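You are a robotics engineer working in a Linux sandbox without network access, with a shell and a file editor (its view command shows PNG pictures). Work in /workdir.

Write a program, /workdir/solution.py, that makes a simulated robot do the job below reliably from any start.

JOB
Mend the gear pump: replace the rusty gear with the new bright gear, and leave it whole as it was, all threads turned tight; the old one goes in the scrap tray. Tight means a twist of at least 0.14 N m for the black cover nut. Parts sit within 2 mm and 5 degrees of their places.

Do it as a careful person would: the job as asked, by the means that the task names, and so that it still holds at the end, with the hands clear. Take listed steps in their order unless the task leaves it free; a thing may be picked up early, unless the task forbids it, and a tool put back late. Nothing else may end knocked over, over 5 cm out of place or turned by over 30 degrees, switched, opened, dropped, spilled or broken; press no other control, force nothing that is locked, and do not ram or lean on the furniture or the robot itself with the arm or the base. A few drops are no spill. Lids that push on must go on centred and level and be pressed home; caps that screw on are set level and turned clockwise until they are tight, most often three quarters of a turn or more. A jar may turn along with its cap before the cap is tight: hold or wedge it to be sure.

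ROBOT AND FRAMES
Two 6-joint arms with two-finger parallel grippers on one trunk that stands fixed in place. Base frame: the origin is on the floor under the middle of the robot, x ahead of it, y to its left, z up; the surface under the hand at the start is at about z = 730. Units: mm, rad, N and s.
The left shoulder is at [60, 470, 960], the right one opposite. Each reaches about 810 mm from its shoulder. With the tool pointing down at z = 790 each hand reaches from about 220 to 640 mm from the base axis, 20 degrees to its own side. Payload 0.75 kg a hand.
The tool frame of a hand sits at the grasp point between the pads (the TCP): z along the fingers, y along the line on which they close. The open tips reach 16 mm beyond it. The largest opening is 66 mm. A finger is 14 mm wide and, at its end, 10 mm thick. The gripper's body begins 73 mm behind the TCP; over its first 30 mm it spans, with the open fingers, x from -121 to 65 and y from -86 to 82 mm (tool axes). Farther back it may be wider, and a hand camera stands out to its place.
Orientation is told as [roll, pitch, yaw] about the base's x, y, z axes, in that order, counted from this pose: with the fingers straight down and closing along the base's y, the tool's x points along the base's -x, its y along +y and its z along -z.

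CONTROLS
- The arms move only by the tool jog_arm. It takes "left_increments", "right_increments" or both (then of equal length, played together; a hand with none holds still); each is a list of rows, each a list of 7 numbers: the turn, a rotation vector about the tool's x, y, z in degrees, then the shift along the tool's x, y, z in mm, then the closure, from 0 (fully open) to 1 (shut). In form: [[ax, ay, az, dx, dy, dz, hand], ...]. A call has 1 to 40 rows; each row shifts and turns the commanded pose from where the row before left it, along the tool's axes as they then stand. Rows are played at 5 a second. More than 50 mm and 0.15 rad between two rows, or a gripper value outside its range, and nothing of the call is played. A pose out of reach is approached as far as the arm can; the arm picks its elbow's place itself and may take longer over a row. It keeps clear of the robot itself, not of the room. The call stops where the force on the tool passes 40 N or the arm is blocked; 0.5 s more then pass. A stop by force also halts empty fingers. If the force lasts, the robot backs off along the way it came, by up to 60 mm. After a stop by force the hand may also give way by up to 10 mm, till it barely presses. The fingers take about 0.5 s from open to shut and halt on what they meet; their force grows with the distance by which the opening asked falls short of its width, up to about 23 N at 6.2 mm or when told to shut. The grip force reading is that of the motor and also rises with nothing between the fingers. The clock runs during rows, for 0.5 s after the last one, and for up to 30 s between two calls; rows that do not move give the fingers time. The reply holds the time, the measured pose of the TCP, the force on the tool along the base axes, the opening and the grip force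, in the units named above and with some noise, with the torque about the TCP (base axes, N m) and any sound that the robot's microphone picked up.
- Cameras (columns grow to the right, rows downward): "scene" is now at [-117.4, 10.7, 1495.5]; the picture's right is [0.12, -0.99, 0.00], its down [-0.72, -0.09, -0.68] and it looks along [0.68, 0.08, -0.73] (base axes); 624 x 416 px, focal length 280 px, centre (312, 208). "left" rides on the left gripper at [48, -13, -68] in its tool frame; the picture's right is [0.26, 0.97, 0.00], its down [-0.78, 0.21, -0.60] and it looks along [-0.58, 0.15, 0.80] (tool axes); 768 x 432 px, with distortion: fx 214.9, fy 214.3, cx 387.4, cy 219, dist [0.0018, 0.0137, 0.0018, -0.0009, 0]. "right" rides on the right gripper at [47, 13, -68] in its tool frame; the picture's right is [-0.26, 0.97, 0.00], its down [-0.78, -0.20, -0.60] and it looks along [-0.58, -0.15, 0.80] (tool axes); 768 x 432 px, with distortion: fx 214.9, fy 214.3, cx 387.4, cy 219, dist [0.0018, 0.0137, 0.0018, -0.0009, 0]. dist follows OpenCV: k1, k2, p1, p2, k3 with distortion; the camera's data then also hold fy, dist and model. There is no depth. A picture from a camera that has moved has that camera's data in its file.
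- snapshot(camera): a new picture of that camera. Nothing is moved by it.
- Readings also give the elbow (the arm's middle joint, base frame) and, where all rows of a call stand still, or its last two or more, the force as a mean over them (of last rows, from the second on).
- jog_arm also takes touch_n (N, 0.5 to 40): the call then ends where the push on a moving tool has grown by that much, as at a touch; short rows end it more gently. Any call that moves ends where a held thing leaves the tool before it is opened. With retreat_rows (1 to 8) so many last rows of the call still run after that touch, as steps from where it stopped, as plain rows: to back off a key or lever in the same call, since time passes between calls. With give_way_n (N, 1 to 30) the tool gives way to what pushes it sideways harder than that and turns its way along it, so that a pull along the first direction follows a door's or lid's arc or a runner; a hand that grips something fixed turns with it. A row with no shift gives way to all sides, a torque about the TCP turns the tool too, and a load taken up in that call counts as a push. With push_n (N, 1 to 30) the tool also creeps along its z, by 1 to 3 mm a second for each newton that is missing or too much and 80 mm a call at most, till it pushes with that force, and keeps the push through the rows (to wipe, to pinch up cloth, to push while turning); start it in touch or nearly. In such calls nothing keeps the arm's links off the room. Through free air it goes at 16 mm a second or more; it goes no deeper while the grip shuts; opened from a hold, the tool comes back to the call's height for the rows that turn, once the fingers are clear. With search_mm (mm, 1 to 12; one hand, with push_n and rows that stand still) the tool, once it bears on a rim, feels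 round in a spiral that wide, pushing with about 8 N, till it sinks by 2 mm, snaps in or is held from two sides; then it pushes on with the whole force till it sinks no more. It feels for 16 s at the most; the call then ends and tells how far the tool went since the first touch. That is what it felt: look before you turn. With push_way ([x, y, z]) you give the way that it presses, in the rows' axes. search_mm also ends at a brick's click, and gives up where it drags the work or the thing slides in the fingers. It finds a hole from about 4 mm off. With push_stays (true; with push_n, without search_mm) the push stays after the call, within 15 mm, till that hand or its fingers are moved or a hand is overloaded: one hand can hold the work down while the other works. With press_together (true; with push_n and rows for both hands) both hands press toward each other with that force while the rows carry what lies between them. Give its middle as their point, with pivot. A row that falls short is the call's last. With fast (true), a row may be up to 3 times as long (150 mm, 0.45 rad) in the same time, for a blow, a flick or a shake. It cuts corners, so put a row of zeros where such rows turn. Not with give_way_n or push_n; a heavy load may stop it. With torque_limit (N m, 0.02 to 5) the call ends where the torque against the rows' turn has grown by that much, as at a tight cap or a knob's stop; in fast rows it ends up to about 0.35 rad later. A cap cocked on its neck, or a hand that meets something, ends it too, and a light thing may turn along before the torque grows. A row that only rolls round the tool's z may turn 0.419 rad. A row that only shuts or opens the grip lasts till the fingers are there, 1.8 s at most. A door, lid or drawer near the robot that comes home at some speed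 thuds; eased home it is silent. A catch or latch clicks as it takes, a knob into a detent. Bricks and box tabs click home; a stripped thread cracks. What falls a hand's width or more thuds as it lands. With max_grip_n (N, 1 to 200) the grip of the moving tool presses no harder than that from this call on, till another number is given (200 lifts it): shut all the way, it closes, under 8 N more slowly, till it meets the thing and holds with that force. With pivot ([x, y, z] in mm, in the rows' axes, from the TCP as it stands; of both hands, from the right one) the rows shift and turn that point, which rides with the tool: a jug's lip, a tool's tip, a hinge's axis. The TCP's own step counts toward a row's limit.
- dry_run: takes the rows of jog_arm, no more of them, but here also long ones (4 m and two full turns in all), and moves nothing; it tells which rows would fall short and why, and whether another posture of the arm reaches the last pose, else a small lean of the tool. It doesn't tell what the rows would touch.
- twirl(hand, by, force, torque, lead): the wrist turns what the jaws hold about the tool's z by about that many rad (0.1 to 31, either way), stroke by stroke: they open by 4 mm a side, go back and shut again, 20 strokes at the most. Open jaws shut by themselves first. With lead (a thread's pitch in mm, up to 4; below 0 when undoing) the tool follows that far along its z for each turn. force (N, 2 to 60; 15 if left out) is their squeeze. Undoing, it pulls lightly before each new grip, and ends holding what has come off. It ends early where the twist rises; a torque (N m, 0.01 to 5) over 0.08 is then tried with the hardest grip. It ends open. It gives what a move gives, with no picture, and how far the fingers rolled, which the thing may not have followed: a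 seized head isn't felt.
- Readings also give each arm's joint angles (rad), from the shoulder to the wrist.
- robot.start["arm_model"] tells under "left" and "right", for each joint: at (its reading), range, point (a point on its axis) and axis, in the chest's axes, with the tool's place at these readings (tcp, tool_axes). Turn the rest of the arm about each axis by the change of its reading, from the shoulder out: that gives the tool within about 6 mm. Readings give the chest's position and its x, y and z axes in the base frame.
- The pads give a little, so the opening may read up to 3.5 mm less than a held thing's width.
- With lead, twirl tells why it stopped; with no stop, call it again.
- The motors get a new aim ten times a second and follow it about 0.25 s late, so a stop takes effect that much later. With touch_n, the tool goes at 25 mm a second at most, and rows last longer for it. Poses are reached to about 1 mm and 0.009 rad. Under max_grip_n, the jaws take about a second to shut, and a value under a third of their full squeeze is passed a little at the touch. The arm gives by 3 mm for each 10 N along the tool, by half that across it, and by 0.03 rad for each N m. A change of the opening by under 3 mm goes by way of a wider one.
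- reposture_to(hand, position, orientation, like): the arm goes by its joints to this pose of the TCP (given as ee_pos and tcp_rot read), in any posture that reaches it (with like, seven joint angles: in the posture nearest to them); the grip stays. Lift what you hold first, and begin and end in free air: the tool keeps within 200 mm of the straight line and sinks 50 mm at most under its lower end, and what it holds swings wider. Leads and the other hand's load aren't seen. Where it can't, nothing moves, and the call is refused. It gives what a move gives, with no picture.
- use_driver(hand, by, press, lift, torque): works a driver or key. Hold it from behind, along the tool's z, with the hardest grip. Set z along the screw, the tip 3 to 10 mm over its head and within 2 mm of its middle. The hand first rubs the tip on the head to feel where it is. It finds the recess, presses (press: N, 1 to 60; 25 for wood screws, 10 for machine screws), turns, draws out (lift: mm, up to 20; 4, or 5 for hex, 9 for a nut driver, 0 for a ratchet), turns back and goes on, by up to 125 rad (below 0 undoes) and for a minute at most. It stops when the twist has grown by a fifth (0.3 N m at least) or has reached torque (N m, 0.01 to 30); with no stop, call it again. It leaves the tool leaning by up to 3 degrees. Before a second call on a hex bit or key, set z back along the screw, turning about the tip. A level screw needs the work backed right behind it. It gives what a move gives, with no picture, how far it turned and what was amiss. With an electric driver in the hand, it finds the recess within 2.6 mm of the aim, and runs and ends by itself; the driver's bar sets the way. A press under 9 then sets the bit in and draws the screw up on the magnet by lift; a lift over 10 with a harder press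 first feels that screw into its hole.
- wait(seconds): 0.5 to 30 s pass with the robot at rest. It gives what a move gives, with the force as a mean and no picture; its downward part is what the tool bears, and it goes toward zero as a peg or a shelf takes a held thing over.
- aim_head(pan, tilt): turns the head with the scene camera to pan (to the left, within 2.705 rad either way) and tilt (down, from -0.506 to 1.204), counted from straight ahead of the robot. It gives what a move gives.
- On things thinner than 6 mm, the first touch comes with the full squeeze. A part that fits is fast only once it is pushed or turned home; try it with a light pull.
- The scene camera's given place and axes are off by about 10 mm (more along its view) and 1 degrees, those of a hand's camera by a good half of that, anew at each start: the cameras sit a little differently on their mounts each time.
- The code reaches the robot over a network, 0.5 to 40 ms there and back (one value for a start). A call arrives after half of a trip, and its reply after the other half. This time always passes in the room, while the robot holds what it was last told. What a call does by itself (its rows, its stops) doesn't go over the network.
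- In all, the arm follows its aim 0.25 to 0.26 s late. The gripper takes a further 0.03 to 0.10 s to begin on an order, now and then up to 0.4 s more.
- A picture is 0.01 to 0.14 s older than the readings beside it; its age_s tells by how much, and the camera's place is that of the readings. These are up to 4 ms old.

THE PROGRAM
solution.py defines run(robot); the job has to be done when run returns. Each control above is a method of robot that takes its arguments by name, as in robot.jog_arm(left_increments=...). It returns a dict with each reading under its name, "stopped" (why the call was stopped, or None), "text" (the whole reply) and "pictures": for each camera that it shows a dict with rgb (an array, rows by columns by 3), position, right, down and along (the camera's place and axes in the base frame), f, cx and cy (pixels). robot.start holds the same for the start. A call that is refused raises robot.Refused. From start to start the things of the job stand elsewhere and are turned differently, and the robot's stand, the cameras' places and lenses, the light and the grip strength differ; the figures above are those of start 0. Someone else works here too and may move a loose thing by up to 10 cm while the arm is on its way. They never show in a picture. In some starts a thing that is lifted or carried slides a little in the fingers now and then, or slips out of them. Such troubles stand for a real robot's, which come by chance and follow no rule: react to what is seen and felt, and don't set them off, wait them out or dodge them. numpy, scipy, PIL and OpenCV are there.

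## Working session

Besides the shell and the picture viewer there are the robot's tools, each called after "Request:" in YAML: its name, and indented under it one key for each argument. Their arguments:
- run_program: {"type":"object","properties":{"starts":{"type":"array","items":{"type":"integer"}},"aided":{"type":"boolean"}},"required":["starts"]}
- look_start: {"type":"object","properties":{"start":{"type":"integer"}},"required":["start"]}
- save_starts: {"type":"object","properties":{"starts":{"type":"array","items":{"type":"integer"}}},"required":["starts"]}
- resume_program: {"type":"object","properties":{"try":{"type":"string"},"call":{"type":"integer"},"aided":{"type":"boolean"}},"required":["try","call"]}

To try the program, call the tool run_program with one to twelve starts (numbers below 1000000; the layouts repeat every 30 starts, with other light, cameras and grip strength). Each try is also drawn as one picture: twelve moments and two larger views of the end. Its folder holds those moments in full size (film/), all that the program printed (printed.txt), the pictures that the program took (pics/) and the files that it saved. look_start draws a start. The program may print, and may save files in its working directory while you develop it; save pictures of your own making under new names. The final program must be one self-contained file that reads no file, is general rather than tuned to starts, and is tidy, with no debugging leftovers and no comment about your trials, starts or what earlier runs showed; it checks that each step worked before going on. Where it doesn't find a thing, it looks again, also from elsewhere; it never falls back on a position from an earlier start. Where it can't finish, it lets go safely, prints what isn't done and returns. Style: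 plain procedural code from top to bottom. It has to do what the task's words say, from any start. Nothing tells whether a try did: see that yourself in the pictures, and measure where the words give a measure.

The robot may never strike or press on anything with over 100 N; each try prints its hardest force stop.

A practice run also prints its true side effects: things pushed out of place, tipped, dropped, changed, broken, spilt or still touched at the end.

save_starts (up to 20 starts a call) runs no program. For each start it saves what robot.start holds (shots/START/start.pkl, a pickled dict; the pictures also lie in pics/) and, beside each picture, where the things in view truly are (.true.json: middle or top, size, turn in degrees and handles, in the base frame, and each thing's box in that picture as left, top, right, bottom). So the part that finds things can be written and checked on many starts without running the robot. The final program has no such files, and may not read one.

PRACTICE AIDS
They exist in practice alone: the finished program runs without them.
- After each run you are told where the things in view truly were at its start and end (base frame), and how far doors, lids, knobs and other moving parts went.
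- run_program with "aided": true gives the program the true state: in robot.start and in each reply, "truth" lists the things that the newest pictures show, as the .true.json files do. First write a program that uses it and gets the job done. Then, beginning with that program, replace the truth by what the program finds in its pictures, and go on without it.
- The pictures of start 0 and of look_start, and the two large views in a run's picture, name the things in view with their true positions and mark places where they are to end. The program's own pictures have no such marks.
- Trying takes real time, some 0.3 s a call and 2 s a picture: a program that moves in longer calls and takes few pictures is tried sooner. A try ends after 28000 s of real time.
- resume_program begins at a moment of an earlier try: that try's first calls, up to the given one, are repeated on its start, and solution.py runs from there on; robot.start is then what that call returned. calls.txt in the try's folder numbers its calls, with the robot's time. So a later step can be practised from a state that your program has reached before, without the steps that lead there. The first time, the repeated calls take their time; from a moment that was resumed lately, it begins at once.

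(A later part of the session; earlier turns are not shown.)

```bash
cd /workdir; sed -n 312,370p src/b_see.py; cat src/c_task.py
```

```text
        return frame(usual[:3, 3] + x[:3], turn(x[3:]) @ usual[:3, :3])

    for reach in (5, 3, 2):
        found = []
        for picture, width in shots:
            lines = finger_edges(width)
            pixels, normals = edge_pixels(picture, inv(mount(guess)), *lines)
            found.append((picture, lines[0], normals, *find_edges(picture['image'], pixels, normals, reach, 'dark')))

        def misses(x):
            return np.concatenate([((project(picture, put(inv(mount(x)), points)) - edges) * normals).sum(1)[ok]
                                   for picture, points, normals, edges, ok in found]) / 0.25

        guess = robust_fit(misses, guess, np.array([8, 8, 8, 0.005, 0.005, 0.005]))
    HAND[h]['mount'] = HAND[h]['finger mount'] = mount(guess)
    return (abs(misses(guess)) < 3).sum() / sum(len(part[1]) for part in found)


# ---------------------------------------------------------------- the pump and its parts
# The pump's frame lies in the top face of its body, under the middle of the cover, with y towards the single stud.
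# A part's frame lies in the middle of its foot.

TABLE = -47.3
HOUSING_TOP = 28.1
COVER_TOP = 43.7
SHAFT_TOP = 35.5
STUD_TOP = 54.0
STUDS = np.array([(0.0, 45.5), (-17.5, -43.5), (17.5, -43.5)])
SHAFTS = np.array([(0.0, -16.5), (0.0, 15.5)])
TOOTH = np.pi / 5

OUTLINE = rounded_box(28.85, 55.5, 13)
PLATE = moved(rounded_box(49.8, 84.9, 0, 4.5), (-0.15, -0.4))
LABEL = moved(rounded_box(10.05, 25.15, 0), (0.1, 1.45))
RIM = rounded_box(45, 55, 12)
HOLES = joined(*[circle(4.5, stud, 12) for stud in STUDS])
POCKET = joined(*[[part[side * circle(1, count=32)[1][:, 1] > -0.7] for part in circle(19.75, shaft, 32)]
                  for side, shaft in zip((-1, 1), SHAFTS)])
HEXAGON = repeated([(y, 6.5) for y in (-2.6, -1.3, 0, 1.3, 2.6)], [(0, 1)] * 5, 6)
TEETH = repeated([(side * x, y) for side in (-1, 1) for x, y in ((2.12, 13.5), (2.0, 15), (1.72, 16.5), (1.15, 18))] + [(0, 19.0)],
                 [(side, y) for side in (-1, 1) for y in (0.05, 0.17, 0.3, 0.42)] + [(0, 1)], 10)

KINDS = {
    'nut': dict(shape=circle(7.5, count=6), height=11.0, half=(7.5, 7.5), turns=6, opening=24, grip=(0, 0, 18.0), pads=11),
    'gear': dict(shape=TEETH, height=28.0, half=(19, 19), turns=10, opening=54, grip=(0, 0, 22.0), pads=8),
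    'housing': dict(shape=OUTLINE, height=28.1, half=(29, 55.5), turns=1, opening=66, grip=(0, -3, 22.0), pads=0),
    'cover': dict(shape=OUTLINE, height=15.6, half=(29, 55.5), turns=1, opening=66, grip=(0, -3, 18.0), pads=0),
    'tray': dict(shape=RIM, height=28.0, half=(47, 57), turns=2),
    'carton': dict(shape=rounded_box(28, 28, 2), height=20.0, half=(30, 30), turns=4),
}


def kind_of(name):
    return name.split()[-1]


def middle_of(name, pose):
    return put(pose, (0, 0, KINDS[kind_of(name)]['height'] / 2))



# ---------------------------------------------------------------- the bench

REST = {'left': hand_pose((260, 380, 960), -1.0), 'right': hand_pose((270, -340, 960), 1.0)}
BENCH_TOP = 730.0
BENCH_MIDDLE = np.array([430.0, 40.0])
GAZES = [(0.1, 0.85), (0.35, 0.8), (-0.25, 0.8), (0.1, 0.7)]


def table_z():
    return WORLD['pump'][2, 3] + TABLE


def on_pump(x, y, z, yaw=0.0):
    """An upright pose of the hand, in the pump's frame."""
    return WORLD['pump'] @ hand_pose((x, y, z), yaw)


def scene_picture():
    picture = snap('scene')
    picture['hidden'] = np.zeros(picture['image'].shape[:2], np.uint8)
    axes = Rot.from_matrix(np.c_[picture['right'], picture['down'], picture['along']]).as_matrix()
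    picture['view'] = inv(WORLD['scene fix'] @ frame(picture['position'], axes))
    return picture


def spot_from_head(colour, height, size):
    """Look for a patch of that colour and size on the bench, turning the head until it is seen."""
    for gaze in [None] + GAZES:
        if gaze:
            call('aim_head', pan=gaze[0], tilt=gaze[1])
        picture = scene_picture()
        found = find_patch(picture, picture['view'], np.r_[BENCH_MIDDLE - (0, 70), height], 300, colour, *size)
        if found is not None:
            return found
    return None


def survey():
    """Note where the bench is bare, where the tray and the carton stand, and what the hands have to keep off."""
    for h in HAND:
        withdraw(h)
    picture = scene_picture()
    for name, colour, height, size in (('tray', red, 22, (112, 96, 50)), ('carton', teal, 15, (60, 54, 35))):
        found = spot_from_head(colour, table_z() + height, size)
        if found is not None:
            WORLD['parts'][name] = at_height(found, table_z())
    colours, seen, grid = plan_view(picture, picture['view'], np.r_[BENCH_MIDDLE, table_z() + 110], 270, 2.0)
    WORLD['tall'] = [(flat(*middle), (22, 22), table_z() + 150)
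                     for middle, _, long, short, _ in patches(opened((yellow(colours) > 0.5) & seen, 3), grid)
                     if long > 30 and short < 42 and beside(np.r_[middle, 0], WORLD['pump'], (31, 58)) > 25]
    colours, seen, grid = plan_view(picture, picture['view'], np.r_[BENCH_MIDDLE, table_z()], 540, 3.0)
    colours = np.log(cv2.GaussianBlur(colours, (0, 0), 1.0) + 8)
    tints = np.dstack([colours[..., 0] - colours[..., 1], colours[..., 1] - colours[..., 2], colours[..., 1]])
    wood = np.median(tints[seen & (abs(grid[..., 0] - 380) < 130) & (abs(grid[..., 1] - 40) < 300)], axis=0)
    taken = opened((abs(tints - wood) > (0.1, 0.13, 0.6)).any(2) | ~seen, 4)
    WORLD['bench'] = taken, grid
    unknown = opened(taken, 9) & (grid[..., 0] < 560)
    for box, half, _ in obstacles():
        unknown &= beside(grid, box, half) > 80
    for row, column, rows, columns, _ in cv2.connectedComponentsWithStats(opened(unknown, 7).T)[2][1:]:
        low, high = grid[row, column, :2], grid[row + rows - 1, column + columns - 1, :2]
        WORLD['tall'].append((flat(*(low + high) / 2), (high - low) / 2, table_z() + 125))
    #D say('tall', [(t[:2, 3] - WORLD['pump'][:2, 3], half) for t, half, _ in WORLD['tall']])


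def obstacles(skip=None):
    """Boxes that the hands keep off, the robot's own deck among them: pose, half sizes and the height of the top."""
    pump = WORLD['pump']
    boxes = [(pump, (31, 58), pump[2, 3] + STUD_TOP + 2), (pump @ flat(-44, 0), (14, 36), pump[2, 3] - 8),
             (pump, (50, 86), table_z() + 8), (np.eye(4), (188, 700), table_z() + 122)] + WORLD['tall']
    for name, pose in WORLD['parts'].items():
        kind, middle = KINDS[kind_of(name)], middle_of(name, pose)
        top = corners_of(name, pose)[:, 2].max()
        if name == 'tray':
            boxes += [(pose, kind['half'], table_z() + 4)] + [(pose @ flat(*way * (43, 53)), (46, 56) - abs(way) * (43, 53), top)
                                                              for way in circle(1, count=4)[1]]
        elif name != skip:
            boxes.append((flat(*middle, yaw_of(pose)), kind['half'], top))
    return boxes


def beside(points, pose, half):
    """Level distance from points to a box."""
    return norm(np.maximum(abs(put(inv(pose), points)[..., :2]) - half, 0), axis=-1)


def clearance(pose, opening, skip):
    """How near the open hand comes to the things on the bench, or its body to the bench itself; below 0 where it is in them."""
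    back = np.array([0.0, 10, 20, 35, 50, 80])
    fingers = [np.c_[x * (7 + 0.25 * back), y * (opening / 2 + 4 + 0.36 * back), 16 - back] for x in (-1, 1) for y in (-1, 1)]
    body = put(pose, [(x, y, -73) for x in (-30, 30) for y in (-86, -43, 43, 86)] + [(65, y, -68) for y in (-25, 25)]
               + [(x, y, -98) for x in (-60, -90, -121) for y in (-25, 25)])
    points = np.vstack([put(pose, np.vstack(fingers)), body])
    gaps = np.vstack([np.c_[abs(put(inv(box), points)[:, :2]) - half, points[:, 2] - top]
                      for box, half, top in obstacles(skip) if top > pose[2, 3] - 17] + [(99, 99, 99)])
    return min(body[:, 2].min() - table_z() - 5, (norm(np.maximum(gaps, 0), axis=1) + np.minimum(gaps.max(1), 0)).min())


def bare_spot(half, cost):
    """The cheapest place at which a box of these half sizes would stand on bare bench."""
    taken, grid = WORLD['bench']
    for box, size, _ in obstacles():
        taken = taken | (beside(grid, box, size) < 1)
    free = cv2.dilate(taken, np.ones((2 * (half[0] // 3) + 1, 2 * (half[1] // 3) + 1), np.uint8)) == 0
    free &= grid[..., 0] > 258
    for box, size, _ in WORLD['tall']:
        free &= beside(grid + (30, 0, 0), box, np.add(size, 95)) > 0
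    room = 3 * cv2.distanceTransform(free.astype(np.uint8), cv2.DIST_L2, 3)[free]
    if not free.any():
        raise Trouble('there is no room on the bench')
    places = grid[free]
    return places[np.argmin(cost(places) + 3 * np.maximum(10 - room, 0) + 9 * np.maximum(span('left', places) - 570, 0))]


def span(h, places):
    return norm(places[..., :2] - HAND[h]['points'][0, :2], axis=-1)


def parking_place(h, name):
    """A bare place for a part, within reach of this hand and of the left one; a gear is put where both hands reach it."""
    kind = kind_of(name)
    half = {'nut': (18, 27), 'gear': (33, 33)}.get(kind, (63, 54))
    if kind == 'gear' or h == 'right':
        return bare_spot(half, lambda places: np.maximum(span('right', places), 504 + 0.1 * span('right', places))
                         + 2 * np.maximum(80 - beside(places, WORLD['pump'], (31, 58)), 0))
    wish = put(WORLD['pump'], {'nut': (-125, 85, 0), 'housing': (-115, 160, 0), 'cover': (-115, 250, 0)}[kind])
    return bare_spot(half, lambda places: norm((places - wish)[:, :2] * (1, 3), axis=1)
                     + 8 * (kind == 'nut') * np.maximum(places[:, 1] - wish[1] - 8, 0))


# ---------------------------------------------------------------- moving about

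def route(h, pose, extra):
    """Poses that lead to a pose, high enough over all that stands near the way."""
    if pose is None:
        raise Trouble('a place is out of reach of the %s hand' % h)
    hand, now = HAND[h], tool(h)
    hang, girth = 18, 69
    if hand['load']:
        hang = max(hang - 4, *(p[2, 3] - foot_of(hand['load'], p @ hand['held'])[2] for p in (now, pose))) + 4
        girth = max(girth, norm(corners_of(hand['load'], hand['held'])[:, :2], axis=1).max() + 20)
    lean = np.sin(max(tilt_of(now), tilt_of(pose)))
    way, high = np.linspace(now[:3, 3], pose[:3, 3], 25), max(now[2, 3], pose[2, 3])
    if norm((way[-1] - way[0])[:2]) > 12 or norm(gap(pose, now)[3:]) > 0.2:
        for box, half, top in obstacles():
            distance = beside(way, box, half).min()
            if distance < 135 + 60 * lean:
                high = max(high, top + 12 + max(hang + 15 * lean if distance < girth else -65, 125 * lean - 65))
    poses = [within_reach(h, at_height(p, high + extra)) for p in (now, pose)]
    if any(p is None for p in poses):
        raise Trouble('the %s hand cannot get to %s' % (h, pose[:3, 3].round()))
    return poses + [pose]


def travel(h, pose, **options):
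    """Go to a pose; by a higher way if something is met. The move ends where a load slips out."""
    for extra in (0, 40):
        if not glide(h, *route(h, pose, extra), **options) or HAND[h]['load'] and not holding(h):
            return
    raise Trouble('the way of the %s hand is blocked' % h)


def arrives(h, pose, **options):
    """Go to a pose that there may be no way to."""
    try:
        travel(h, pose, **options)
    except Trouble:
        #D say('no way', traceback.format_exc()[-120:])
        return False
    return True


def withdraw(h):
    if norm(gap(REST[h], tool(h))[:3]) > 30:
        travel(h, REST[h], step=40)
        if not HAND[h]['load']:
            jaws(h, OPENING)


def facing(h, place):
    """The turn of the hand at which its camera is on the shoulder's side."""
    way = outward(h, place)
    return np.arctan2(way[1], way[0])


def view_pose(h, place, distance, yaw):
    return within_reach(h, hand_pose(place + (0, 0, distance), yaw), distance)


# ---------------------------------------------------------------- getting ready

def learn_camera(h):
    for place in ((300, 220, 900), (330, 200, 930), (290, 150, 890)):
        glide(h, hand_pose(np.multiply(place, (1, 1 if h == 'left' else -1, 1)), 0), step=40)
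        shots = []
        for width in (14, 40, OPENING):
            jaws(h, width, rest=4)
            shots.append((snap(h), HAND[h]['width']))
        share = locate_camera(h, shots)
        #D say('fingers', h, share, HAND[h]['mount'][:3, 3])
        if share > 0.6:
            return
    raise Trouble('the %s camera does not show its fingers' % h)


def find_pump():
    for h in HAND:
        glide(h, REST[h], step=40)
    cover = spot_from_head(gold, BENCH_TOP - TABLE + COVER_TOP, (113, 63, 50))
    if cover is None:
        raise Trouble('the pump is not to be seen')
    WORLD['pump'] = raised(cover, -COVER_TOP)
    WORLD['pump guess'] = six_of(WORLD['pump'])[[0, 1, 2, 5]]


def learn_arm(h, views):
    """Look at the pump from all sides, to learn how the arm truly stands."""
    learn_camera(h)
    for x, y, distance, yaw in views:
        pose = view_pose(h, put(WORLD['pump'], (x, y, COVER_TOP)), distance, yaw + yaw_of(WORLD['pump']))
        if pose is not None:
            travel(h, pose)
            picture = look_at_pump(h, rough=len(HAND[h]['views']) < 3, learn=True)
            #D say('view', h, picture and picture['share'], picture and picture['seen'] * U, np.degrees(HAND[h]['offsets']), six_of(WORLD['pump']))
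    if len(HAND[h]['views']) < len(views) // 2:
        raise Trouble('the %s camera does not show the pump' % h)


def get_ready():
    WORLD.update({'on pump': {'housing', 'cover'}, 'parts': {}, 'fitted': {}, 'tall': [], 'failed grips': [],
                  'missed at': np.zeros(3), 'scene fix': np.eye(4)})
    find_pump()
    rough = WORLD['pump']
    learn_arm('left', [(-35, 0, 96, 0), (-60, 60, 66, -0.8), (-5, 60, 61, -1.57), (-70, 10, 46, 0), (-10, 30, 46, 0.2),
                       (-25, -20, 56, 0.8), (0, -30, 51, 1.57), (0, -20, 46, -0.4)])
    withdraw('left')
    learn_arm('right', [(0, 0, 130, 0.6), (10, 0, 100, 0), (0, -30, 100, 1.57), (-20, -30, 70, 0.9), (0, -20, 90, -0.8),
                        (-80, -40, 80, 0.3)])
    WORLD['scene fix'] = frame(WORLD['pump'][:3, 3] - rough[:3, 3])
    survey()
```

```bash
cd /workdir; cat src/d_handle.py
```

```text
# ---------------------------------------------------------------- finding loose parts

VIEWS = [((0, 0), 75, 0), ((-60, 0), 130, 0), ((0, -50), 120, -1.2), ((0, 50), 120, 1.2), ((50, 0), 120, 0), ((-90, -60), 120, 0.6)]


def over_pump(name, margin=1):
    return beside(middle_of(name, WORLD['parts'][name]), WORLD['pump'], (31, 58)) < margin


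def floors(name):
    """The heights at which a part that was lost or moved may stand."""
    kind, heights = kind_of(name), [foot_of(name, WORLD['parts'][name])[2], table_z()]
    if kind == 'gear':
        heights += [table_z() + 5, table_z() + 20]
    if name != 'tray' and over_pump(name, 60):
        heights += [WORLD['pump'][2, 3] + z for z in {'nut': (TABLE + 8, COVER_TOP, STUD_TOP), 'gear': (0, 28, SHAFT_TOP),
                                                      'housing': (0, 28, STUD_TOP), 'cover': (HOUSING_TOP, STUD_TOP)}[kind]]
    return [z for k, z in enumerate(heights) if all(abs(z - other) > 3 for other in heights[:k])]


def may_be(name, pose):
    """Whether a part can be at a pose: not in the air, not where a like part stands, and a nut not in another part's hole."""
    kind, foot = kind_of(name), foot_of(name, pose)
    for key, other in {**WORLD['parts'], **WORLD['fitted']}.items():
        if key != name and kind_of(key) == kind and norm((middle_of(key, other) - foot)[:2]) < KINDS[kind]['half'][0] + 3.5:
            return False
        if kind == 'nut' and key in WORLD['parts'] and kind_of(key) in ('gear', 'housing', 'cover'):
            if beside(foot, other, KINDS[kind_of(key)]['half']) < 1 and foot[2] < table_z() + 10:
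                return False
    return foot[2] < table_z() + 32 or beside(foot, WORLD['pump'], (31, 58)) < 30


def sight(h, name, half, picture=None):
    """Where a loose part is, within so far of its last known place, by one picture; or None."""
    picture, view, last = picture or hand_picture(h), inv(camera(h)), WORLD['parts'][name]
    picture['hidden'] |= load_mask(h, picture)
    kind, middle = kind_of(name), middle_of(name, last)
    found = [item for floor in floors(name)[:1 if half < 30 else None]
             for item in see_part(name, picture, view, np.r_[middle[:2], floor], half) if may_be(name, item[1])]
    if kind != 'tray' and not any(share > 0.8 for share, _ in found):
        askew = [] if kind == 'gear' else see_on_side(name, picture, view, np.r_[middle[:2], table_z()], half)
        for z in [middle[2]] if half < 30 else [table_z() + 18] + [WORLD['pump'][2, 3] + 40] * int(over_pump(name, 60)):
            askew += [] if kind == 'nut' else see_tumbled(name, picture, view, np.r_[middle[:2], z], half)
        found += [(share - 0.1, pose if tilt_of(pose) > 0.09 else flat(*pose[:3, 3], yaw_of(pose)))
                  for share, pose in askew if may_be(name, pose)]
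    #D say('sight', name, [(round(float(c), 2), put(inv(WORLD['pump']), middle_of(name, p)), round(57.3 * yaw_of(p)), round(57.3 * tilt_of(p))) for c, p in sorted(found, key=lambda item: -item[0])][:2], truth(name))
    if not found:
        return None
    _, pose = max(found, key=lambda item: 100 * item[0] - 0.2 * norm((middle_of(name, item[1]) - middle)[:2])
                  - 2 * abs(wrap(yaw_of(item[1]) - yaw_of(last), period(name))))
    if name == 'cover' and tilt_of(pose) < 1.2:
        face_down = is_face_down(picture, view @ pose)
        if face_down or face_down is None and last[2, 2] < -0.4:
            pose = pose @ flip(name)
    WORLD['parts'][name] = pose
    return pose


def agreed(name, lying):
    """Of the lying gears that several pictures seem to show, the one that they agree on, or None."""
    lying = [(score, pose) for score, pose in lying
             if may_be(name, pose) and beside(middle_of(name, pose), WORLD['pump'], (31, 58)) > 5]
    rated = []
    for score, pose in lying:
        votes = [vote for vote, other in lying
                 if norm(middle_of(name, other) - middle_of(name, pose)) < 9 and abs(other[:3, 2] @ pose[:3, 2]) > 0.97]
        if len(votes) > 1 and score > 0.33:
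            rated.append((3 * score + sum(votes), pose))
    #D say('lying', name, [(round(float(c), 2), put(inv(WORLD['pump']), middle_of(name, p))) for c, p in sorted(rated, key=lambda item: -item[0])][:8], truth(name))
    return max(rated, key=lambda item: item[0])[1] if rated else None


def look_round(h, name, views):
    """Look for a loose part round its last known place, from several sides. Tells whether it was seen."""
    last, lying = WORLD['parts'][name], []
    top = middle_of(name, last) + (0, 0, KINDS[kind_of(name)]['height'] / 2)
    for by, distance, yaw in views:
        pose = view_pose(h, np.r_[max(top[0] + by[0], 215), top[1] + by[1], top[2]], distance, yaw)
        while pose is not None and clearance(pose, OPENING, name) < 10:
            pose = within_reach(h, raised(pose, 15))
        if arrives(h, pose, width=None if HAND[h]['load'] else OPENING):
            picture = hand_picture(h)
            if sight(h, name, 130, picture) is not None:
                return True
            if kind_of(name) == 'gear':
                lying += see_lying(picture, inv(camera(h)), np.r_[top[:2], table_z()], 170)
    pose = agreed(name, lying) if lying else None
    WORLD['parts'][name] = last if pose is None else pose
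    return pose is not None


def nearer_hand(place):
    return 'left' if span('left', place) < max(span('right', place), 590) else 'right'


def change_to(h):
    """Take the other hand out of this one's way."""
    withdraw('right' if h == 'left' else 'left')


def search_bench(name):
    last = WORLD['parts'][name][:3, 3]
    places = [np.array([x, WORLD['pump'][1, 3] + y, table_z()]) for x in (300, 490) for y in (220, 50, -120, -290)]
    for place in sorted(places, key=lambda place: norm(place - last)):
        WORLD['parts'][name] = frame(place)
        change_to(nearer_hand(place))
        if look_round(nearer_hand(place), name, VIEWS[1:4]):
            return
    raise Trouble('the %s is not to be seen' % name)


# ---------------------------------------------------------------- picking up and setting down

def grips(name, phase=0.0, leans=(0,)):
    """The poses of the hand, in a part's frame, at which it can hold the part."""
    kind = KINDS[kind_of(name)]
    pads = np.array([0.0, 0.0, kind['pads']])
    yaws = phase + np.arange(kind['turns']) * period(name) - np.pi / 2 * (kind['turns'] == 1)
    return [hand_pose(kind['grip'] - pads, yaw) @ pitch(lean) @ frame(-pads) for lean in leans for yaw in yaws]


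def all_grips(name):
    """Grips that only have to do for moving a part, and for righting it if it lies on its side or face down."""
    part, leans = WORLD['parts'][name], np.arange(6) * 0.12
    if kind_of(name) in ('nut', 'gear'):
        if tilt_of(part) < 0.1:
            return grips(name, TOOTH / 2 * (kind_of(name) == 'gear'), leans)
        askew = [grip for phase in (0, period(name) / 2) for grip in grips(name, phase, (0, -0.3, -0.6, -0.8, -1.0, -1.2, -1.5))]
        return askew + [flip(name) @ grip for grip in askew]
    if tilt_of(part) > 1.2:
        return [inv(on_side(name)) @ hand_pose((0, 0, 58), yaw) @ pitch(lean) for yaw in (-np.pi / 2, np.pi / 2) for lean in leans[:3]]
    if part[2, 2] < 0:
        return [flip(name) @ flat(0, 0, 0, end) @ flat(0, -33) @ grips(name, 0, [-0.62])[0] for end in (0, np.pi)]
    return grips(name, 0, leans) + grips(name, np.pi, leans)


def best_grip(h, name, choices, goal):
    """Of these grips the one with most room round it that the arm reaches, also at a goal. Without a goal it must have room."""
    part, kind, rated = WORLD['parts'][name], kind_of(name), []
    for grip in choices:
        pose = part @ grip
        failures = sum(apart(pose, other) < 15 for other in WORLD['failed grips'])
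        if pose[2, 2] > -0.65 or abs(pose[2, 1]) > (0.33 if kind in ('nut', 'gear') else 0.6) or goal is None and failures > 2:
            continue
        room, leans = clearance(pose, KINDS[kind]['opening'], name), np.array([tilt_of(pose), tilt_of(grip)])
        cost = 30 * leans.sum() + 20 * leans @ leans + 60 * abs(pose[2, 1]) + 15 * failures
        if kind != 'nut' and over_pump(name):
            rated.append((cost + 30 * abs(wrap(yaw_of(inv(WORLD['pump']) @ pose) + np.pi / 2)), grip))
        elif room > 1 or goal is not None or over_pump(name):
            rated.append((cost - 2 * min(room, 15) + (40 - 3 * room) * (room < 1) + 4 * abs(wrap(yaw_of(pose) - facing(h, part[:3, 3])))
                          - 6 * pose[0, 0] * (part[0, 3] > 450), grip))
    places = [part]
    if goal is not None and part[2, 2] > 0.995:
        places.append(flat(*goal, yaw_of(part) + facing(h, goal) - facing(h, part[:3, 3])))
    for _, grip in sorted(rated, key=lambda item: item[0]):
        if all(reaches(h, raised(place @ grip, up)) for place in places for up in (0, 45)):
            return grip
    return None


def rise(h, by, step=12.0):
    glide(h, within_reach(h, raised(tool(h), by)), step=step, free=False)


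def open_and_rise(h):
    jaws(h, KINDS[kind_of(HAND[h]['load'])]['opening'])
    HAND[h]['load'] = None
    rise(h, 45)


def let_go(h):
    slacken(h)
    part = tool(h) @ HAND[h]['held']
    open_and_rise(h)
    return part


def holding(h):
    """Check by feel and by sight that the part is still in the hand, and note how it sits there."""
    hand = HAND[h]
    if hand['load'] and abs(hand['width'] - hand['load width']) > 3.5:
        #D hand_picture(h); say('LOST', hand['load'], rel(h), truth(hand['load']))
        WORLD['parts'][hand['load']] = flat(*tool(h)[:2, 3], table_z(), yaw_of(tool(h) @ hand['held']))
        open_and_rise(h)
    if hand['load']:
        held = see_load(h, hand_picture(h))
        hand['held'] = hand['held'] if held is None else held
    return hand['load'] is not None


def take(h, name, part):
    """Note that the jaws hold a part that is at this pose. Only the cover has two unlike faces."""
    held = inv(tool(h)) @ part
    if held[2, 2] > 0 and name != 'cover':
        held = held @ flip(name)
    HAND[h].update({'load': name, 'held': shifted(held, (0, -middle_of(name, held)[1], 0)), 'load width': HAND[h]['width']})
    WORLD['parts'].pop(name, None)


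def close_in(h, name, grip, choices):
    """Bring the open jaws round a loose part. Tells whether they are there."""
    kind, part = KINDS[kind_of(name)], WORLD['parts'][name]
    planned, middle = part @ grip, middle_of(name, part)
    slant = -planned[2, 1] * planned[:2, 1] / (1 - planned[2, 1] ** 2)
    top = max(corners_of(name, part)[:, 2].max(), (WORLD['pump'][2, 3] + STUD_TOP - 10) * over_pump(name))
    if not arrives(h, shifted(planned, np.r_[slant, 1] * (top + 30 - planned[2, 3])), width=kind['opening'], step=20):
        WORLD['failed grips'].append(planned)
        return False
    near = sight(h, name, 25)
    if near is None and norm(middle - WORLD['missed at']) > 6:    # it is gone, unless a new look shows it here again
        WORLD['missed at'] = middle
        return False
    pose = planned if near is None else min((near @ other for other in choices), key=lambda other: apart(other, planned))
    if norm(gap(pose, planned)[:2]) > 8 or apart(pose, planned) > 25:
        return False
    sink(h, pose, across=0.7, slant=slant)
    #D say('at grip', name, gap(pose, tool(h)) * U, rel(h))
    slacken(h)
    if gap(pose, tool(h))[2] > -min(0.4 * kind['height'], 7):
        return True
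    WORLD['failed grips'].append(pose)
    rise(h, 45)
    return False


def pick_up(h, name, choices, goal=None):
    """Try to take a loose part. Gives None if this arm has no grip on it, else whether the hand has it."""
    if span(h, WORLD['parts'][name][:3, 3]) > 760:
        return None
    if not look_round(h, name, VIEWS):
        search_bench(name)
        return False
    grip = best_grip(h, name, choices, goal)
    if grip is None:
        return None
    if not close_in(h, name, grip, choices):
        return False
    if not -3 < jaws(h, 0) - np.ptp(corners_of(name, inv(grip))[:, 1]) < 1.7:
        #D say('bad width', HAND[h]['width'], np.ptp(corners_of(name, inv(grip))[:, 1]))
        WORLD['failed grips'].append(tool(h))
        jaws(h, KINDS[kind_of(name)]['opening'])
        rise(h, 45)
        return False
    part = WORLD['parts'][name]
    lift = 15 + max(WORLD['pump'][2, 3] + STUD_TOP - foot_of(name, part)[2], 0) * over_pump(name)
    take(h, name, part)
    if holding(h):
        rise(h, lift, step=5.0)
    return holding(h)


def bringing(h, spot, yaw):
    """The pose of the hand, turned so, at which its load stands at a spot, or will tip upright once let go; or None."""
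    held = HAND[h]['held']
    pose = flat(*spot, yaw - yaw_of(inv(held))) @ inv(held)
    lean = np.arccos(np.clip(-pose[2, 2], -1, 1))
    most = 1.3 if lean > 2 else 0.65
    if lean > most:
        axis = np.cross(pose[:3, 2], (0, 0, -1))
        pose = frame(axes=turn(axis / norm(axis) * (lean - most)) @ pose[:3, :3])
        pose = shifted(pose, spot - foot_of(HAND[h]['load'], pose @ held))
    return within_reach(h, pose, held[2, 3])


def best_yaw(h, spot):
    """The turn of the hand at which it has room to stand its load at a spot; slabs are laid side by side."""
    name, held = HAND[h]['load'], HAND[h]['held']
    wish, weight = {'gear': (facing(h, spot), 3), 'nut': (0, 10)}.get(kind_of(name), (yaw_of(inv(held)) + np.pi / 2, 40))

    def cost(by):
        pose = bringing(h, spot, wish + by)
        if pose is None:
            return np.inf
        return weight * abs(by) + 60 * tilt_of(pose @ held) - 2 * min(clearance(pose, KINDS[kind_of(name)]['opening'], None), 10)

    return wish + min(np.arange(-10, 11) * 0.3, key=cost)


def set_down(h, choose=parking_place):
    """Stand the held part at a place chosen so, or at another if something is in the way. Gives False if it slipped out."""
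    name = HAND[h]['load']
    for _ in range(4):
        spot = choose(h, name)
        yaw = best_yaw(h, spot)
        there = arrives(h, bringing(h, spot + (0, 0, 25), yaw))
        if not holding(h):
            return False
        for allowed in (4, 9) if there else ():
            sink(h, bringing(h, spot - (0, 0, 30), yaw), across=1.0, press=4.0)
            if not holding(h):
                return False
            part = tool(h) @ HAND[h]['held']
            #D say('set down', name, foot_of(name, part) - spot, 57.3 * tilt_of(part), rel(h))
            if foot_of(name, part)[2] < spot[2] + allowed:
                let_go(h)
                WORLD['parts'][name] = flat(*foot_of(name, part)[:2], spot[2], yaw_of(part))
                return True
        taken, grid = WORLD['bench']
        taken[norm((grid - spot)[..., :2], axis=-1) < 15] = 1
        rise(h, 25)
        if not holding(h):
            return False
    raise Trouble('there is no place to set the %s down' % name)


def bring_near(name):
    """Move a part that the left hand cannot take upright to a place where it can."""
    place = WORLD['parts'][name][:3, 3]
    for h in ('left', 'right') if span('left', place) < max(span('right', place), 615) else ('right', 'left'):
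        change_to(h)
        got = pick_up(h, name, all_grips(name), parking_place(h, name))
        if got:
            set_down(h)
        if got is not None:
            return


def get_hold(name, choices):
    """Take a part with the left hand, wherever it has got to."""
    for _ in range(10):
        got = None
        if over_pump(name) or span('left', WORLD['parts'][name][:3, 3]) < 590:
            change_to('left')
            got = pick_up('left', name, choices)
        if got:
            return
        if got is None:
            bring_near(name)
    raise Trouble('the %s could not be picked up' % name)


def park(name, choices):
    for _ in range(5):
        if not HAND['left']['load']:
            get_hold(name, choices)
        if set_down('left'):
            return
    raise Trouble('the %s could not be put aside' % name)
```

```bash
cd /workdir; cat src/e_job.py
```

```text
# ---------------------------------------------------------------- the nuts

NUTS = ['first nut', 'second nut', 'third nut']
SIXTH = np.pi / 3
STROKE = 5 * SIXTH
NUT_GRIP = COVER_TOP + 20.5
THREAD = 12 * np.pi    # about how far a nut turns from the top of its stud to the cover
TIGHT = 0.18    # as read at the wrist, whose own friction is a part of it


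def over_stud(h, stud, height, yaw=None):
    yaw = yaw_of(inv(WORLD['pump']) @ tool(h)) if yaw is None else yaw
    return within_reach(h, on_pump(*stud, height, yaw), 12)


def wrist_room(h, way):
    """How far the wrist can still turn counter-clockwise (way 1) or clockwise (way -1)."""
    return 2.92 - way * wrist_sense(h) * HAND[h]['q'][5]


def comes_up(h):
    """Pull lightly at what the jaws hold."""
    hand = HAND[h]
    low, aim, slope = tool(h)[2, 3], hand['aim'], forward(h, hand['q'], True)[1][2, 1]
    for k in range(1, 9):
        play(h, [aim + np.eye(6)[1] * 4 * k / slope])
        if hand['force'][2] < -8:
            break
        if tool(h)[2, 3] > low + 3:
            hand['way'] = np.eye(6)[1] * np.sign(slope)
            recall_aim(h, hand['way'] != 0, 1)
            return True
    play(h, [aim])
    return False


def new_stroke(h, stud, height, angle):
    """Open the jaws, turn them round the nut and shut them again, with their tips clear of the cover."""
    if norm(gap(over_stud(h, stud, height), tool(h))[:3]) > 7:
        slacken(h)
        glide(h, at_height(tool(h), WORLD['pump'][2, 3] + NUT_GRIP + 35), step=12, free=False)
        jaws(h, 24)
        roll(h, angle)
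        glide(h, over_stud(h, stud, height + 16), step=12)
        sink(h, over_stud(h, stud, height))
    else:
        slacken(h, over_stud(h, stud, height), width=22)
        roll(h, angle)
    for _ in range(4):
        pose = over_stud(h, stud, height)
        settle(h, pose, across=1.2, along=2, tilt=0.03, tries=3)
        slacken(h, pose, width=0)
        if -3 < gap(pose, tool(h))[2] < 2.3:
            return abs(HAND[h]['width'] - 12.5) < 3
        #D say('regrip', gap(pose, tool(h))[:3])
        jaws(h, 22)
    return False


def has_left_stud(h, name):
    """Look for a nut that the jaws keep missing. If it is not on its stud, it counts as loose from here on."""
    back, seat = tool(h), WORLD['fitted'].pop(name)
    WORLD['parts'][name] = seat
    if not look_round(h, name, VIEWS) or norm(gap(WORLD['parts'][name], seat)[:2]) > 5:
        return True
    del WORLD['parts'][name]
    WORLD['fitted'][name] = seat
    travel(h, back, width=24)
    look_at_pump(h)
    return False


def unscrew(h, name, stud, turned=0.0):
    """Turn a nut off its stud and lift it."""
    travel(h, over_stud(h, stud, NUT_GRIP + 35, 0), width=24)
    look_at_pump(h)
    misses = 0
    for _ in range(18):
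        if not new_stroke(h, stud, NUT_GRIP + 5 * min(turned / THREAD, 1), -SIXTH * min((wrist_room(h, -1) + 0.1) // SIXTH, 5)):
            rise(h, 25)
            misses += 1
            if misses % 2 == 0 and has_left_stud(h, name):
                return
            continue
        angle = min(STROKE, wrist_room(h, 1))
        roll(h, angle)
        turned += angle
        #D say('turned', np.degrees(turned), HAND[h]['width'], rel())
        grip = (inv(WORLD['pump']) @ tool(h))[2, 3] - STUD_TOP + 2
        if turned > 0.7 * THREAD and comes_up(h):
            del WORLD['fitted'][name]
            take(h, name, tool(h) @ inv(hand_pose((0, 0, grip), 0)))
            rise(h, 12)
            holding(h)
            return
    raise Trouble('the %s does not come off' % name)


def start_nut(h, stud):
    """Set the held nut on a stud and give it its first turn. Tells whether the thread has taken it."""
    hand = HAND[h]
    spot = put(WORLD['pump'], (*stud, STUD_TOP))
    travel(h, bringing(h, spot + (0, 0, 25), 0))
    roll(h, wrist_room(h, 1))
    for by in ((0, 0), (0, 0), (1.5, 0), (-1.5, 0), (0, 1.5), (0, -1.5), (0, 0)):
        if not holding(h):
            return False
        look_at_pump(h)
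        yaw = yaw_of(tool(h))
        glide(h, bringing(h, spot + (*by, 9), yaw), step=8)
        sink(h, bringing(h, spot + (*by, -8), yaw), step=2.0, press=4.0)
        #D say('nut on stud', six_of(inv(WORLD['pump']) @ tool(h) @ hand['held'])[:3] - (*stud, 0), hand['force'])
        slacken(h, push=6)
        roll(h, -STROKE, pace=0.2, torque_limit=0.15)
        #D say('first turn', rel(), hand['force'], hand['width'])
        slacken(h)
        if not comes_up(h):
            hand['load'] = None
            return True
        rise(h, 12)
        roll(h, wrist_room(h, 1))
    return False


def twist_tight(h, flats, steps):
    """Turn the nut on in small steps until it is firm or forces the jaws apart. Gives the twist that it stood, or 0."""
    hand, twists = HAND[h], [0.0]
    while len(twists) <= steps and wrist_room(h, -1) > -0.1:
        roll(h, -0.035)
        twists.append(hand['torque'][2])
        if np.mean(twists[-2:]) > 0.25 or len(twists) > 2 and hand['width'] > flats + 1.0:
            #D say('twists', np.array(twists), flats, hand['width'], rel())
            return np.convolve(twists, (0.5, 0.5)).max()
    #D say('twists fail', np.array(twists), flats, hand['width'], rel())
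    return 0.0


def screw_home(h, name, stud):
    """Run a nut down its stud until it has stood the twist in two grips. Gives that twist and how far the nut went."""
    hand, turned, twists, misses = HAND[h], STROKE, [0.0, 0.0], 0
    widths = [hand['width']]
    while len(twists) < 26 and sorted(twists[-3:])[-2] < TIGHT:
        firm, flats = twists[-1] >= TIGHT, np.median(widths[:6])
        slip = np.clip(0.16 * (widths[-1] - flats - 0.2), 0, 0.3)    # the jaws part as they ride up the nut's corners
        back = slip + SIXTH * min((wrist_room(h, 1) + 0.1 - slip) // SIXTH, 1 if firm else 5)
        twists.append(0.0)
        if not new_stroke(h, stud, NUT_GRIP + max(5 - 6 * turned / THREAD, 0), back):
            rise(h, 25)
            misses += 1
            if misses % 2 == 0 and has_left_stud(h, name):
                return 0.0, turned
            continue
        before = hand['q'][5]
        if firm or roll(h, -min(STROKE, wrist_room(h, -1) - 0.1), pace=0.2, torque_limit=0.13):
            twists[-1] = twist_tight(h, flats, 12 if firm else 20)
        turned += abs(hand['q'][5] - before)
        widths.append(hand['width'])
        #D say('run down', np.degrees(turned), HAND[h]['width'], rel(), HAND[h]['torque'][2])
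    slacken(h)
    jaws(h, 24)
    rise(h, 35)
    return sorted(twists[-3:])[-2], turned


def fit_nut(h, name, stud):
    """Screw a nut on. One that jams on its way down is taken off and set on anew."""
    for _ in range(6):
        get_hold(name, grips(name))
        if start_nut(h, stud):
            WORLD['fitted'][name] = WORLD['pump'] @ flat(*stud, COVER_TOP)
            twist, turned = screw_home(h, name, stud)
            if name in WORLD['fitted'] and turned > 0.7 * THREAD:
                if twist < TIGHT:
                    break
                print('The %s stands %.2f N m, as read at the wrist.' % (name, twist))
                return
            if name in WORLD['fitted']:
                unscrew(h, name, stud, THREAD - turned)
        if HAND[h]['load']:
            park(name, grips(name))
    raise Trouble('the %s does not get tight' % name)


# ---------------------------------------------------------------- housing, cover and gears

TRIALS = [(0, 0, 0), (0, 0, 0), (1.2, 0, 1), (-1.2, 0, -1), (0, 1.2, -1), (0, -1.2, 1), (1.5, 1.5, 2), (-1.5, -1.5, -2),
          (-1.5, 1.5, 2), (1.5, -1.5, -2)]


def take_off(name):
    WORLD['parts'][name] = WORLD['fitted'].pop(name)
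    WORLD['on pump'].discard(name)
    park(name, grips(name))


def seat_pose(h, seat):
    """The pose of the hand that puts its load on a seat, with the jaws closing across the pump."""
    hand = HAND[h]
    off = wrap(yaw_of(WORLD['pump']) - np.pi / 2 - yaw_of(seat @ inv(hand['held'])))
    return seat @ flat(0, 0, 0, off - wrap(off, period(hand['load']))) @ inv(hand['held'])


def lower_onto(h, seat, entry):
    """Work the held part down onto its seat, trying a little to each side wherever it sticks."""
    hand, spin = HAND[h], 0.07 if kind_of(HAND[h]['load']) == 'gear' else 0.008
    travel(h, raised(seat_pose(h, seat), max(entry, STUD_TOP - seat[2, 3] + WORLD['pump'][2, 3]) + 20))
    if not holding(h):
        return False
    look_at_pump(h)
    level, trials, middle = entry + 6, list(TRIALS), seat
    while trials:
        dx, dy, da = trials.pop(0)
        aim = shifted(middle, (dx, dy, 0)) @ flat(0, 0, 0, da * spin)
        glide(h, raised(seat_pose(h, aim), level + 3), step=6, free=False)
        sink(h, raised(seat_pose(h, aim), -6))
        #D say('lowered', hand['load'], (dx, dy, da), gap(tool(h) @ hand['held'], seat) * U, hand['force'])
        if not holding(h):
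            return False
        slacken(h)
        height = (tool(h) @ hand['held'])[2, 3] - seat[2, 3]
        #D say('   height', height, truth(hand['load']))
        if height < 2.5:
            return True
        if height < level - 10:
            trials, middle = list(TRIALS), aim
        level = height + 1
    return False


def sits(h, name, seat):
    """Look whether a part is on its seat."""
    WORLD['parts'][name] = seat
    pose = sight(h, name, 25)
    if pose is None or abs(gap(pose, seat)[:3]).max() > 3 or tilt_of(pose) > 0.05 or abs(wrap(gap(pose, seat)[5], period(name))) > 0.15:
        return False
    WORLD['fitted'][name] = seat
    del WORLD['parts'][name]
    return True


def fit(name, seat, entry, choices):
    for _ in range(5):
        get_hold(name, choices)
        if lower_onto('left', seat, entry):
            let_go('left')
            if sits('left', name, seat):
                WORLD['on pump'].add(name)
                return
        elif HAND['left']['load']:
            rise('left', entry + 10, step=5.0)
            if holding('left'):
                park(name, choices)
    raise Trouble('the %s does not go on' % name)


def find_rusty(h):
    """The seat of the rusty gear, and the grip on a gear at which the jaws close across the pump there."""
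    for y, yaw in ((0, -np.pi / 2), (0, 0), (-20, np.pi / 2), (20, -0.8)):
        travel(h, within_reach(h, on_pump(0, y, 85, yaw)), width=OPENING)
        view = inv(camera(h)) @ WORLD['pump']
        for _, pose in see_part('old gear', hand_picture(h), view, np.zeros(3), 40):
            for shaft in SHAFTS:
                if norm(pose[:3, 3] - (*shaft, 0)) < 5:
                    WORLD['fitted']['other gear'] = WORLD['pump'] @ flat(*(SHAFTS.sum(0) - shaft))
                    phase = TOOTH / 2 * round(wrap(-np.pi / 2 - yaw_of(pose), TOOTH) / (TOOTH / 2))
                    return WORLD['pump'] @ flat(*shaft, 0, yaw_of(pose)), grips('gear', phase)
    raise Trouble('no rusty gear is to be seen in the pump')


def in_tray(name):
    return beside(middle_of(name, WORLD['parts'][name]), WORLD['parts']['tray'], (32, 42)) < 1


def tray_place(h, name):
    return np.r_[WORLD['parts']['tray'][:2, 3], table_z() + 4]


def tray_hand():
    return 'left' if span('left', WORLD['parts']['tray'][:3, 3]) < 660 else 'right'


def scrap(name):
    """Stand a gear in the tray; by way of the right hand if the tray is too far for the left."""
    for _ in range(8):
        h = tray_hand()
        for other in HAND:
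            if other != h and HAND[other]['load']:
                set_down(other)
        change_to(h)
        if not HAND[h]['load']:
            got = pick_up(h, name, all_grips(name), tray_place(h, name))
            if got is None:
                bring_near(name)
            if not got:
                continue
        if not look_round(h, 'tray', VIEWS):
            search_bench('tray')
        elif span(h, tray_place(h, name)) < 690 or h == tray_hand():
            if set_down(h, tray_place) and look_round(h, name, VIEWS) and in_tray(name):
                #D say('scrapped', truth(name), truth('tray'))
                return
    raise Trouble('the old gear does not get into the tray')


# ---------------------------------------------------------------- the job

def clear_hand(h):
    """Put down what a hand holds, or let go of what it grips, and take the hand away."""
    hand = HAND[h]
    if hand['load']:
        try:
            set_down(h)
        except Trouble:
            sink(h, at_height(tool(h), table_z()))
            let_go(h)
    elif hand['closure'] == 1:
        slacken(h)
        jaws(h, min(hand['width'] + 12, OPENING))
        rise(h, 45)
    withdraw(h)


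def clear_hands():
    for h in HAND:
        try:
            clear_hand(h)
        except (Trouble, LINK['robot'].Refused) as trouble:
            print('The %s hand could not be taken away: %s.' % (h, trouble))


def succeeds(step, *args):
    """Do a step that the later ones can do without."""
    try:
        step(*args)
    except Trouble as trouble:
        print('Going on, though %s.' % trouble)
        clear_hands()
        return False
    return True


def find_new_gear():
    """Find the new gear and the tray, and see to it that the left hand can reach the gear."""
    parts = WORLD['parts']
    parts['new gear'] = raised(parts.get('carton', flat(*BENCH_MIDDLE, table_z())), KINDS['carton']['height'])
    if 'carton' not in parts:
        search_bench('new gear')
    if 'tray' not in parts:
        parts['tray'] = flat(*BENCH_MIDDLE, table_z())
        search_bench('tray')
    for _ in range(5):
        if span('left', parts['new gear'][:3, 3]) > 590:
            bring_near('new gear')
    change_to('left')


def mend(to_do):
    get_ready()
    find_new_gear()
    pump = WORLD['pump']
    seats = {'housing': pump, 'cover': raised(pump, HOUSING_TOP)}
    WORLD['fitted'].update(seats, **{name: pump @ flat(*stud, COVER_TOP) for name, stud in zip(NUTS, STUDS)})
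    #D mark('ready')
    for name, stud in zip(NUTS, STUDS):
        unscrew('left', name, stud)
        park(name, grips(name))
    #D mark('nuts_off')
    take_off('cover')
    take_off('housing')
    to_do.remove('open the pump')
    #D mark('open')
    seat, choices = find_rusty('left')
    WORLD['parts']['old gear'] = seat
    get_hold('old gear', choices)
    if succeeds(scrap, 'old gear'):
        to_do.remove('put the rusty gear in the tray')
    #D mark('scrapped')
    fit('new gear', seat, SHAFT_TOP, choices)
    to_do.remove('fit the new gear')
    #D mark('gear_in')
    fit('housing', seats['housing'], STUD_TOP, grips('housing'))
    to_do.remove('fit the housing')
    #D mark('housing_on')
    fit('cover', seats['cover'], STUD_TOP - HOUSING_TOP, grips('cover'))
    to_do.remove('fit the cover')
    #D mark('cover_on')
    for name, stud in zip(NUTS, STUDS):
        if succeeds(fit_nut, 'left', name, stud):
            to_do.remove('tighten the ' + name)


def run(robot):
    to_do = ['open the pump', 'put the rusty gear in the tray', 'fit the new gear', 'fit the housing', 'fit the cover']
    to_do += ['tighten the ' + name for name in NUTS]
    set_up(robot)
    try:
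        mend(to_do)
    except Exception as trouble:
        #D say(traceback.format_exc())
        print('Stopped: %s.' % trouble)
    clear_hands()
    print('Not done: %s.' % ', '.join(to_do) if to_do else 'The pump is mended.')
```

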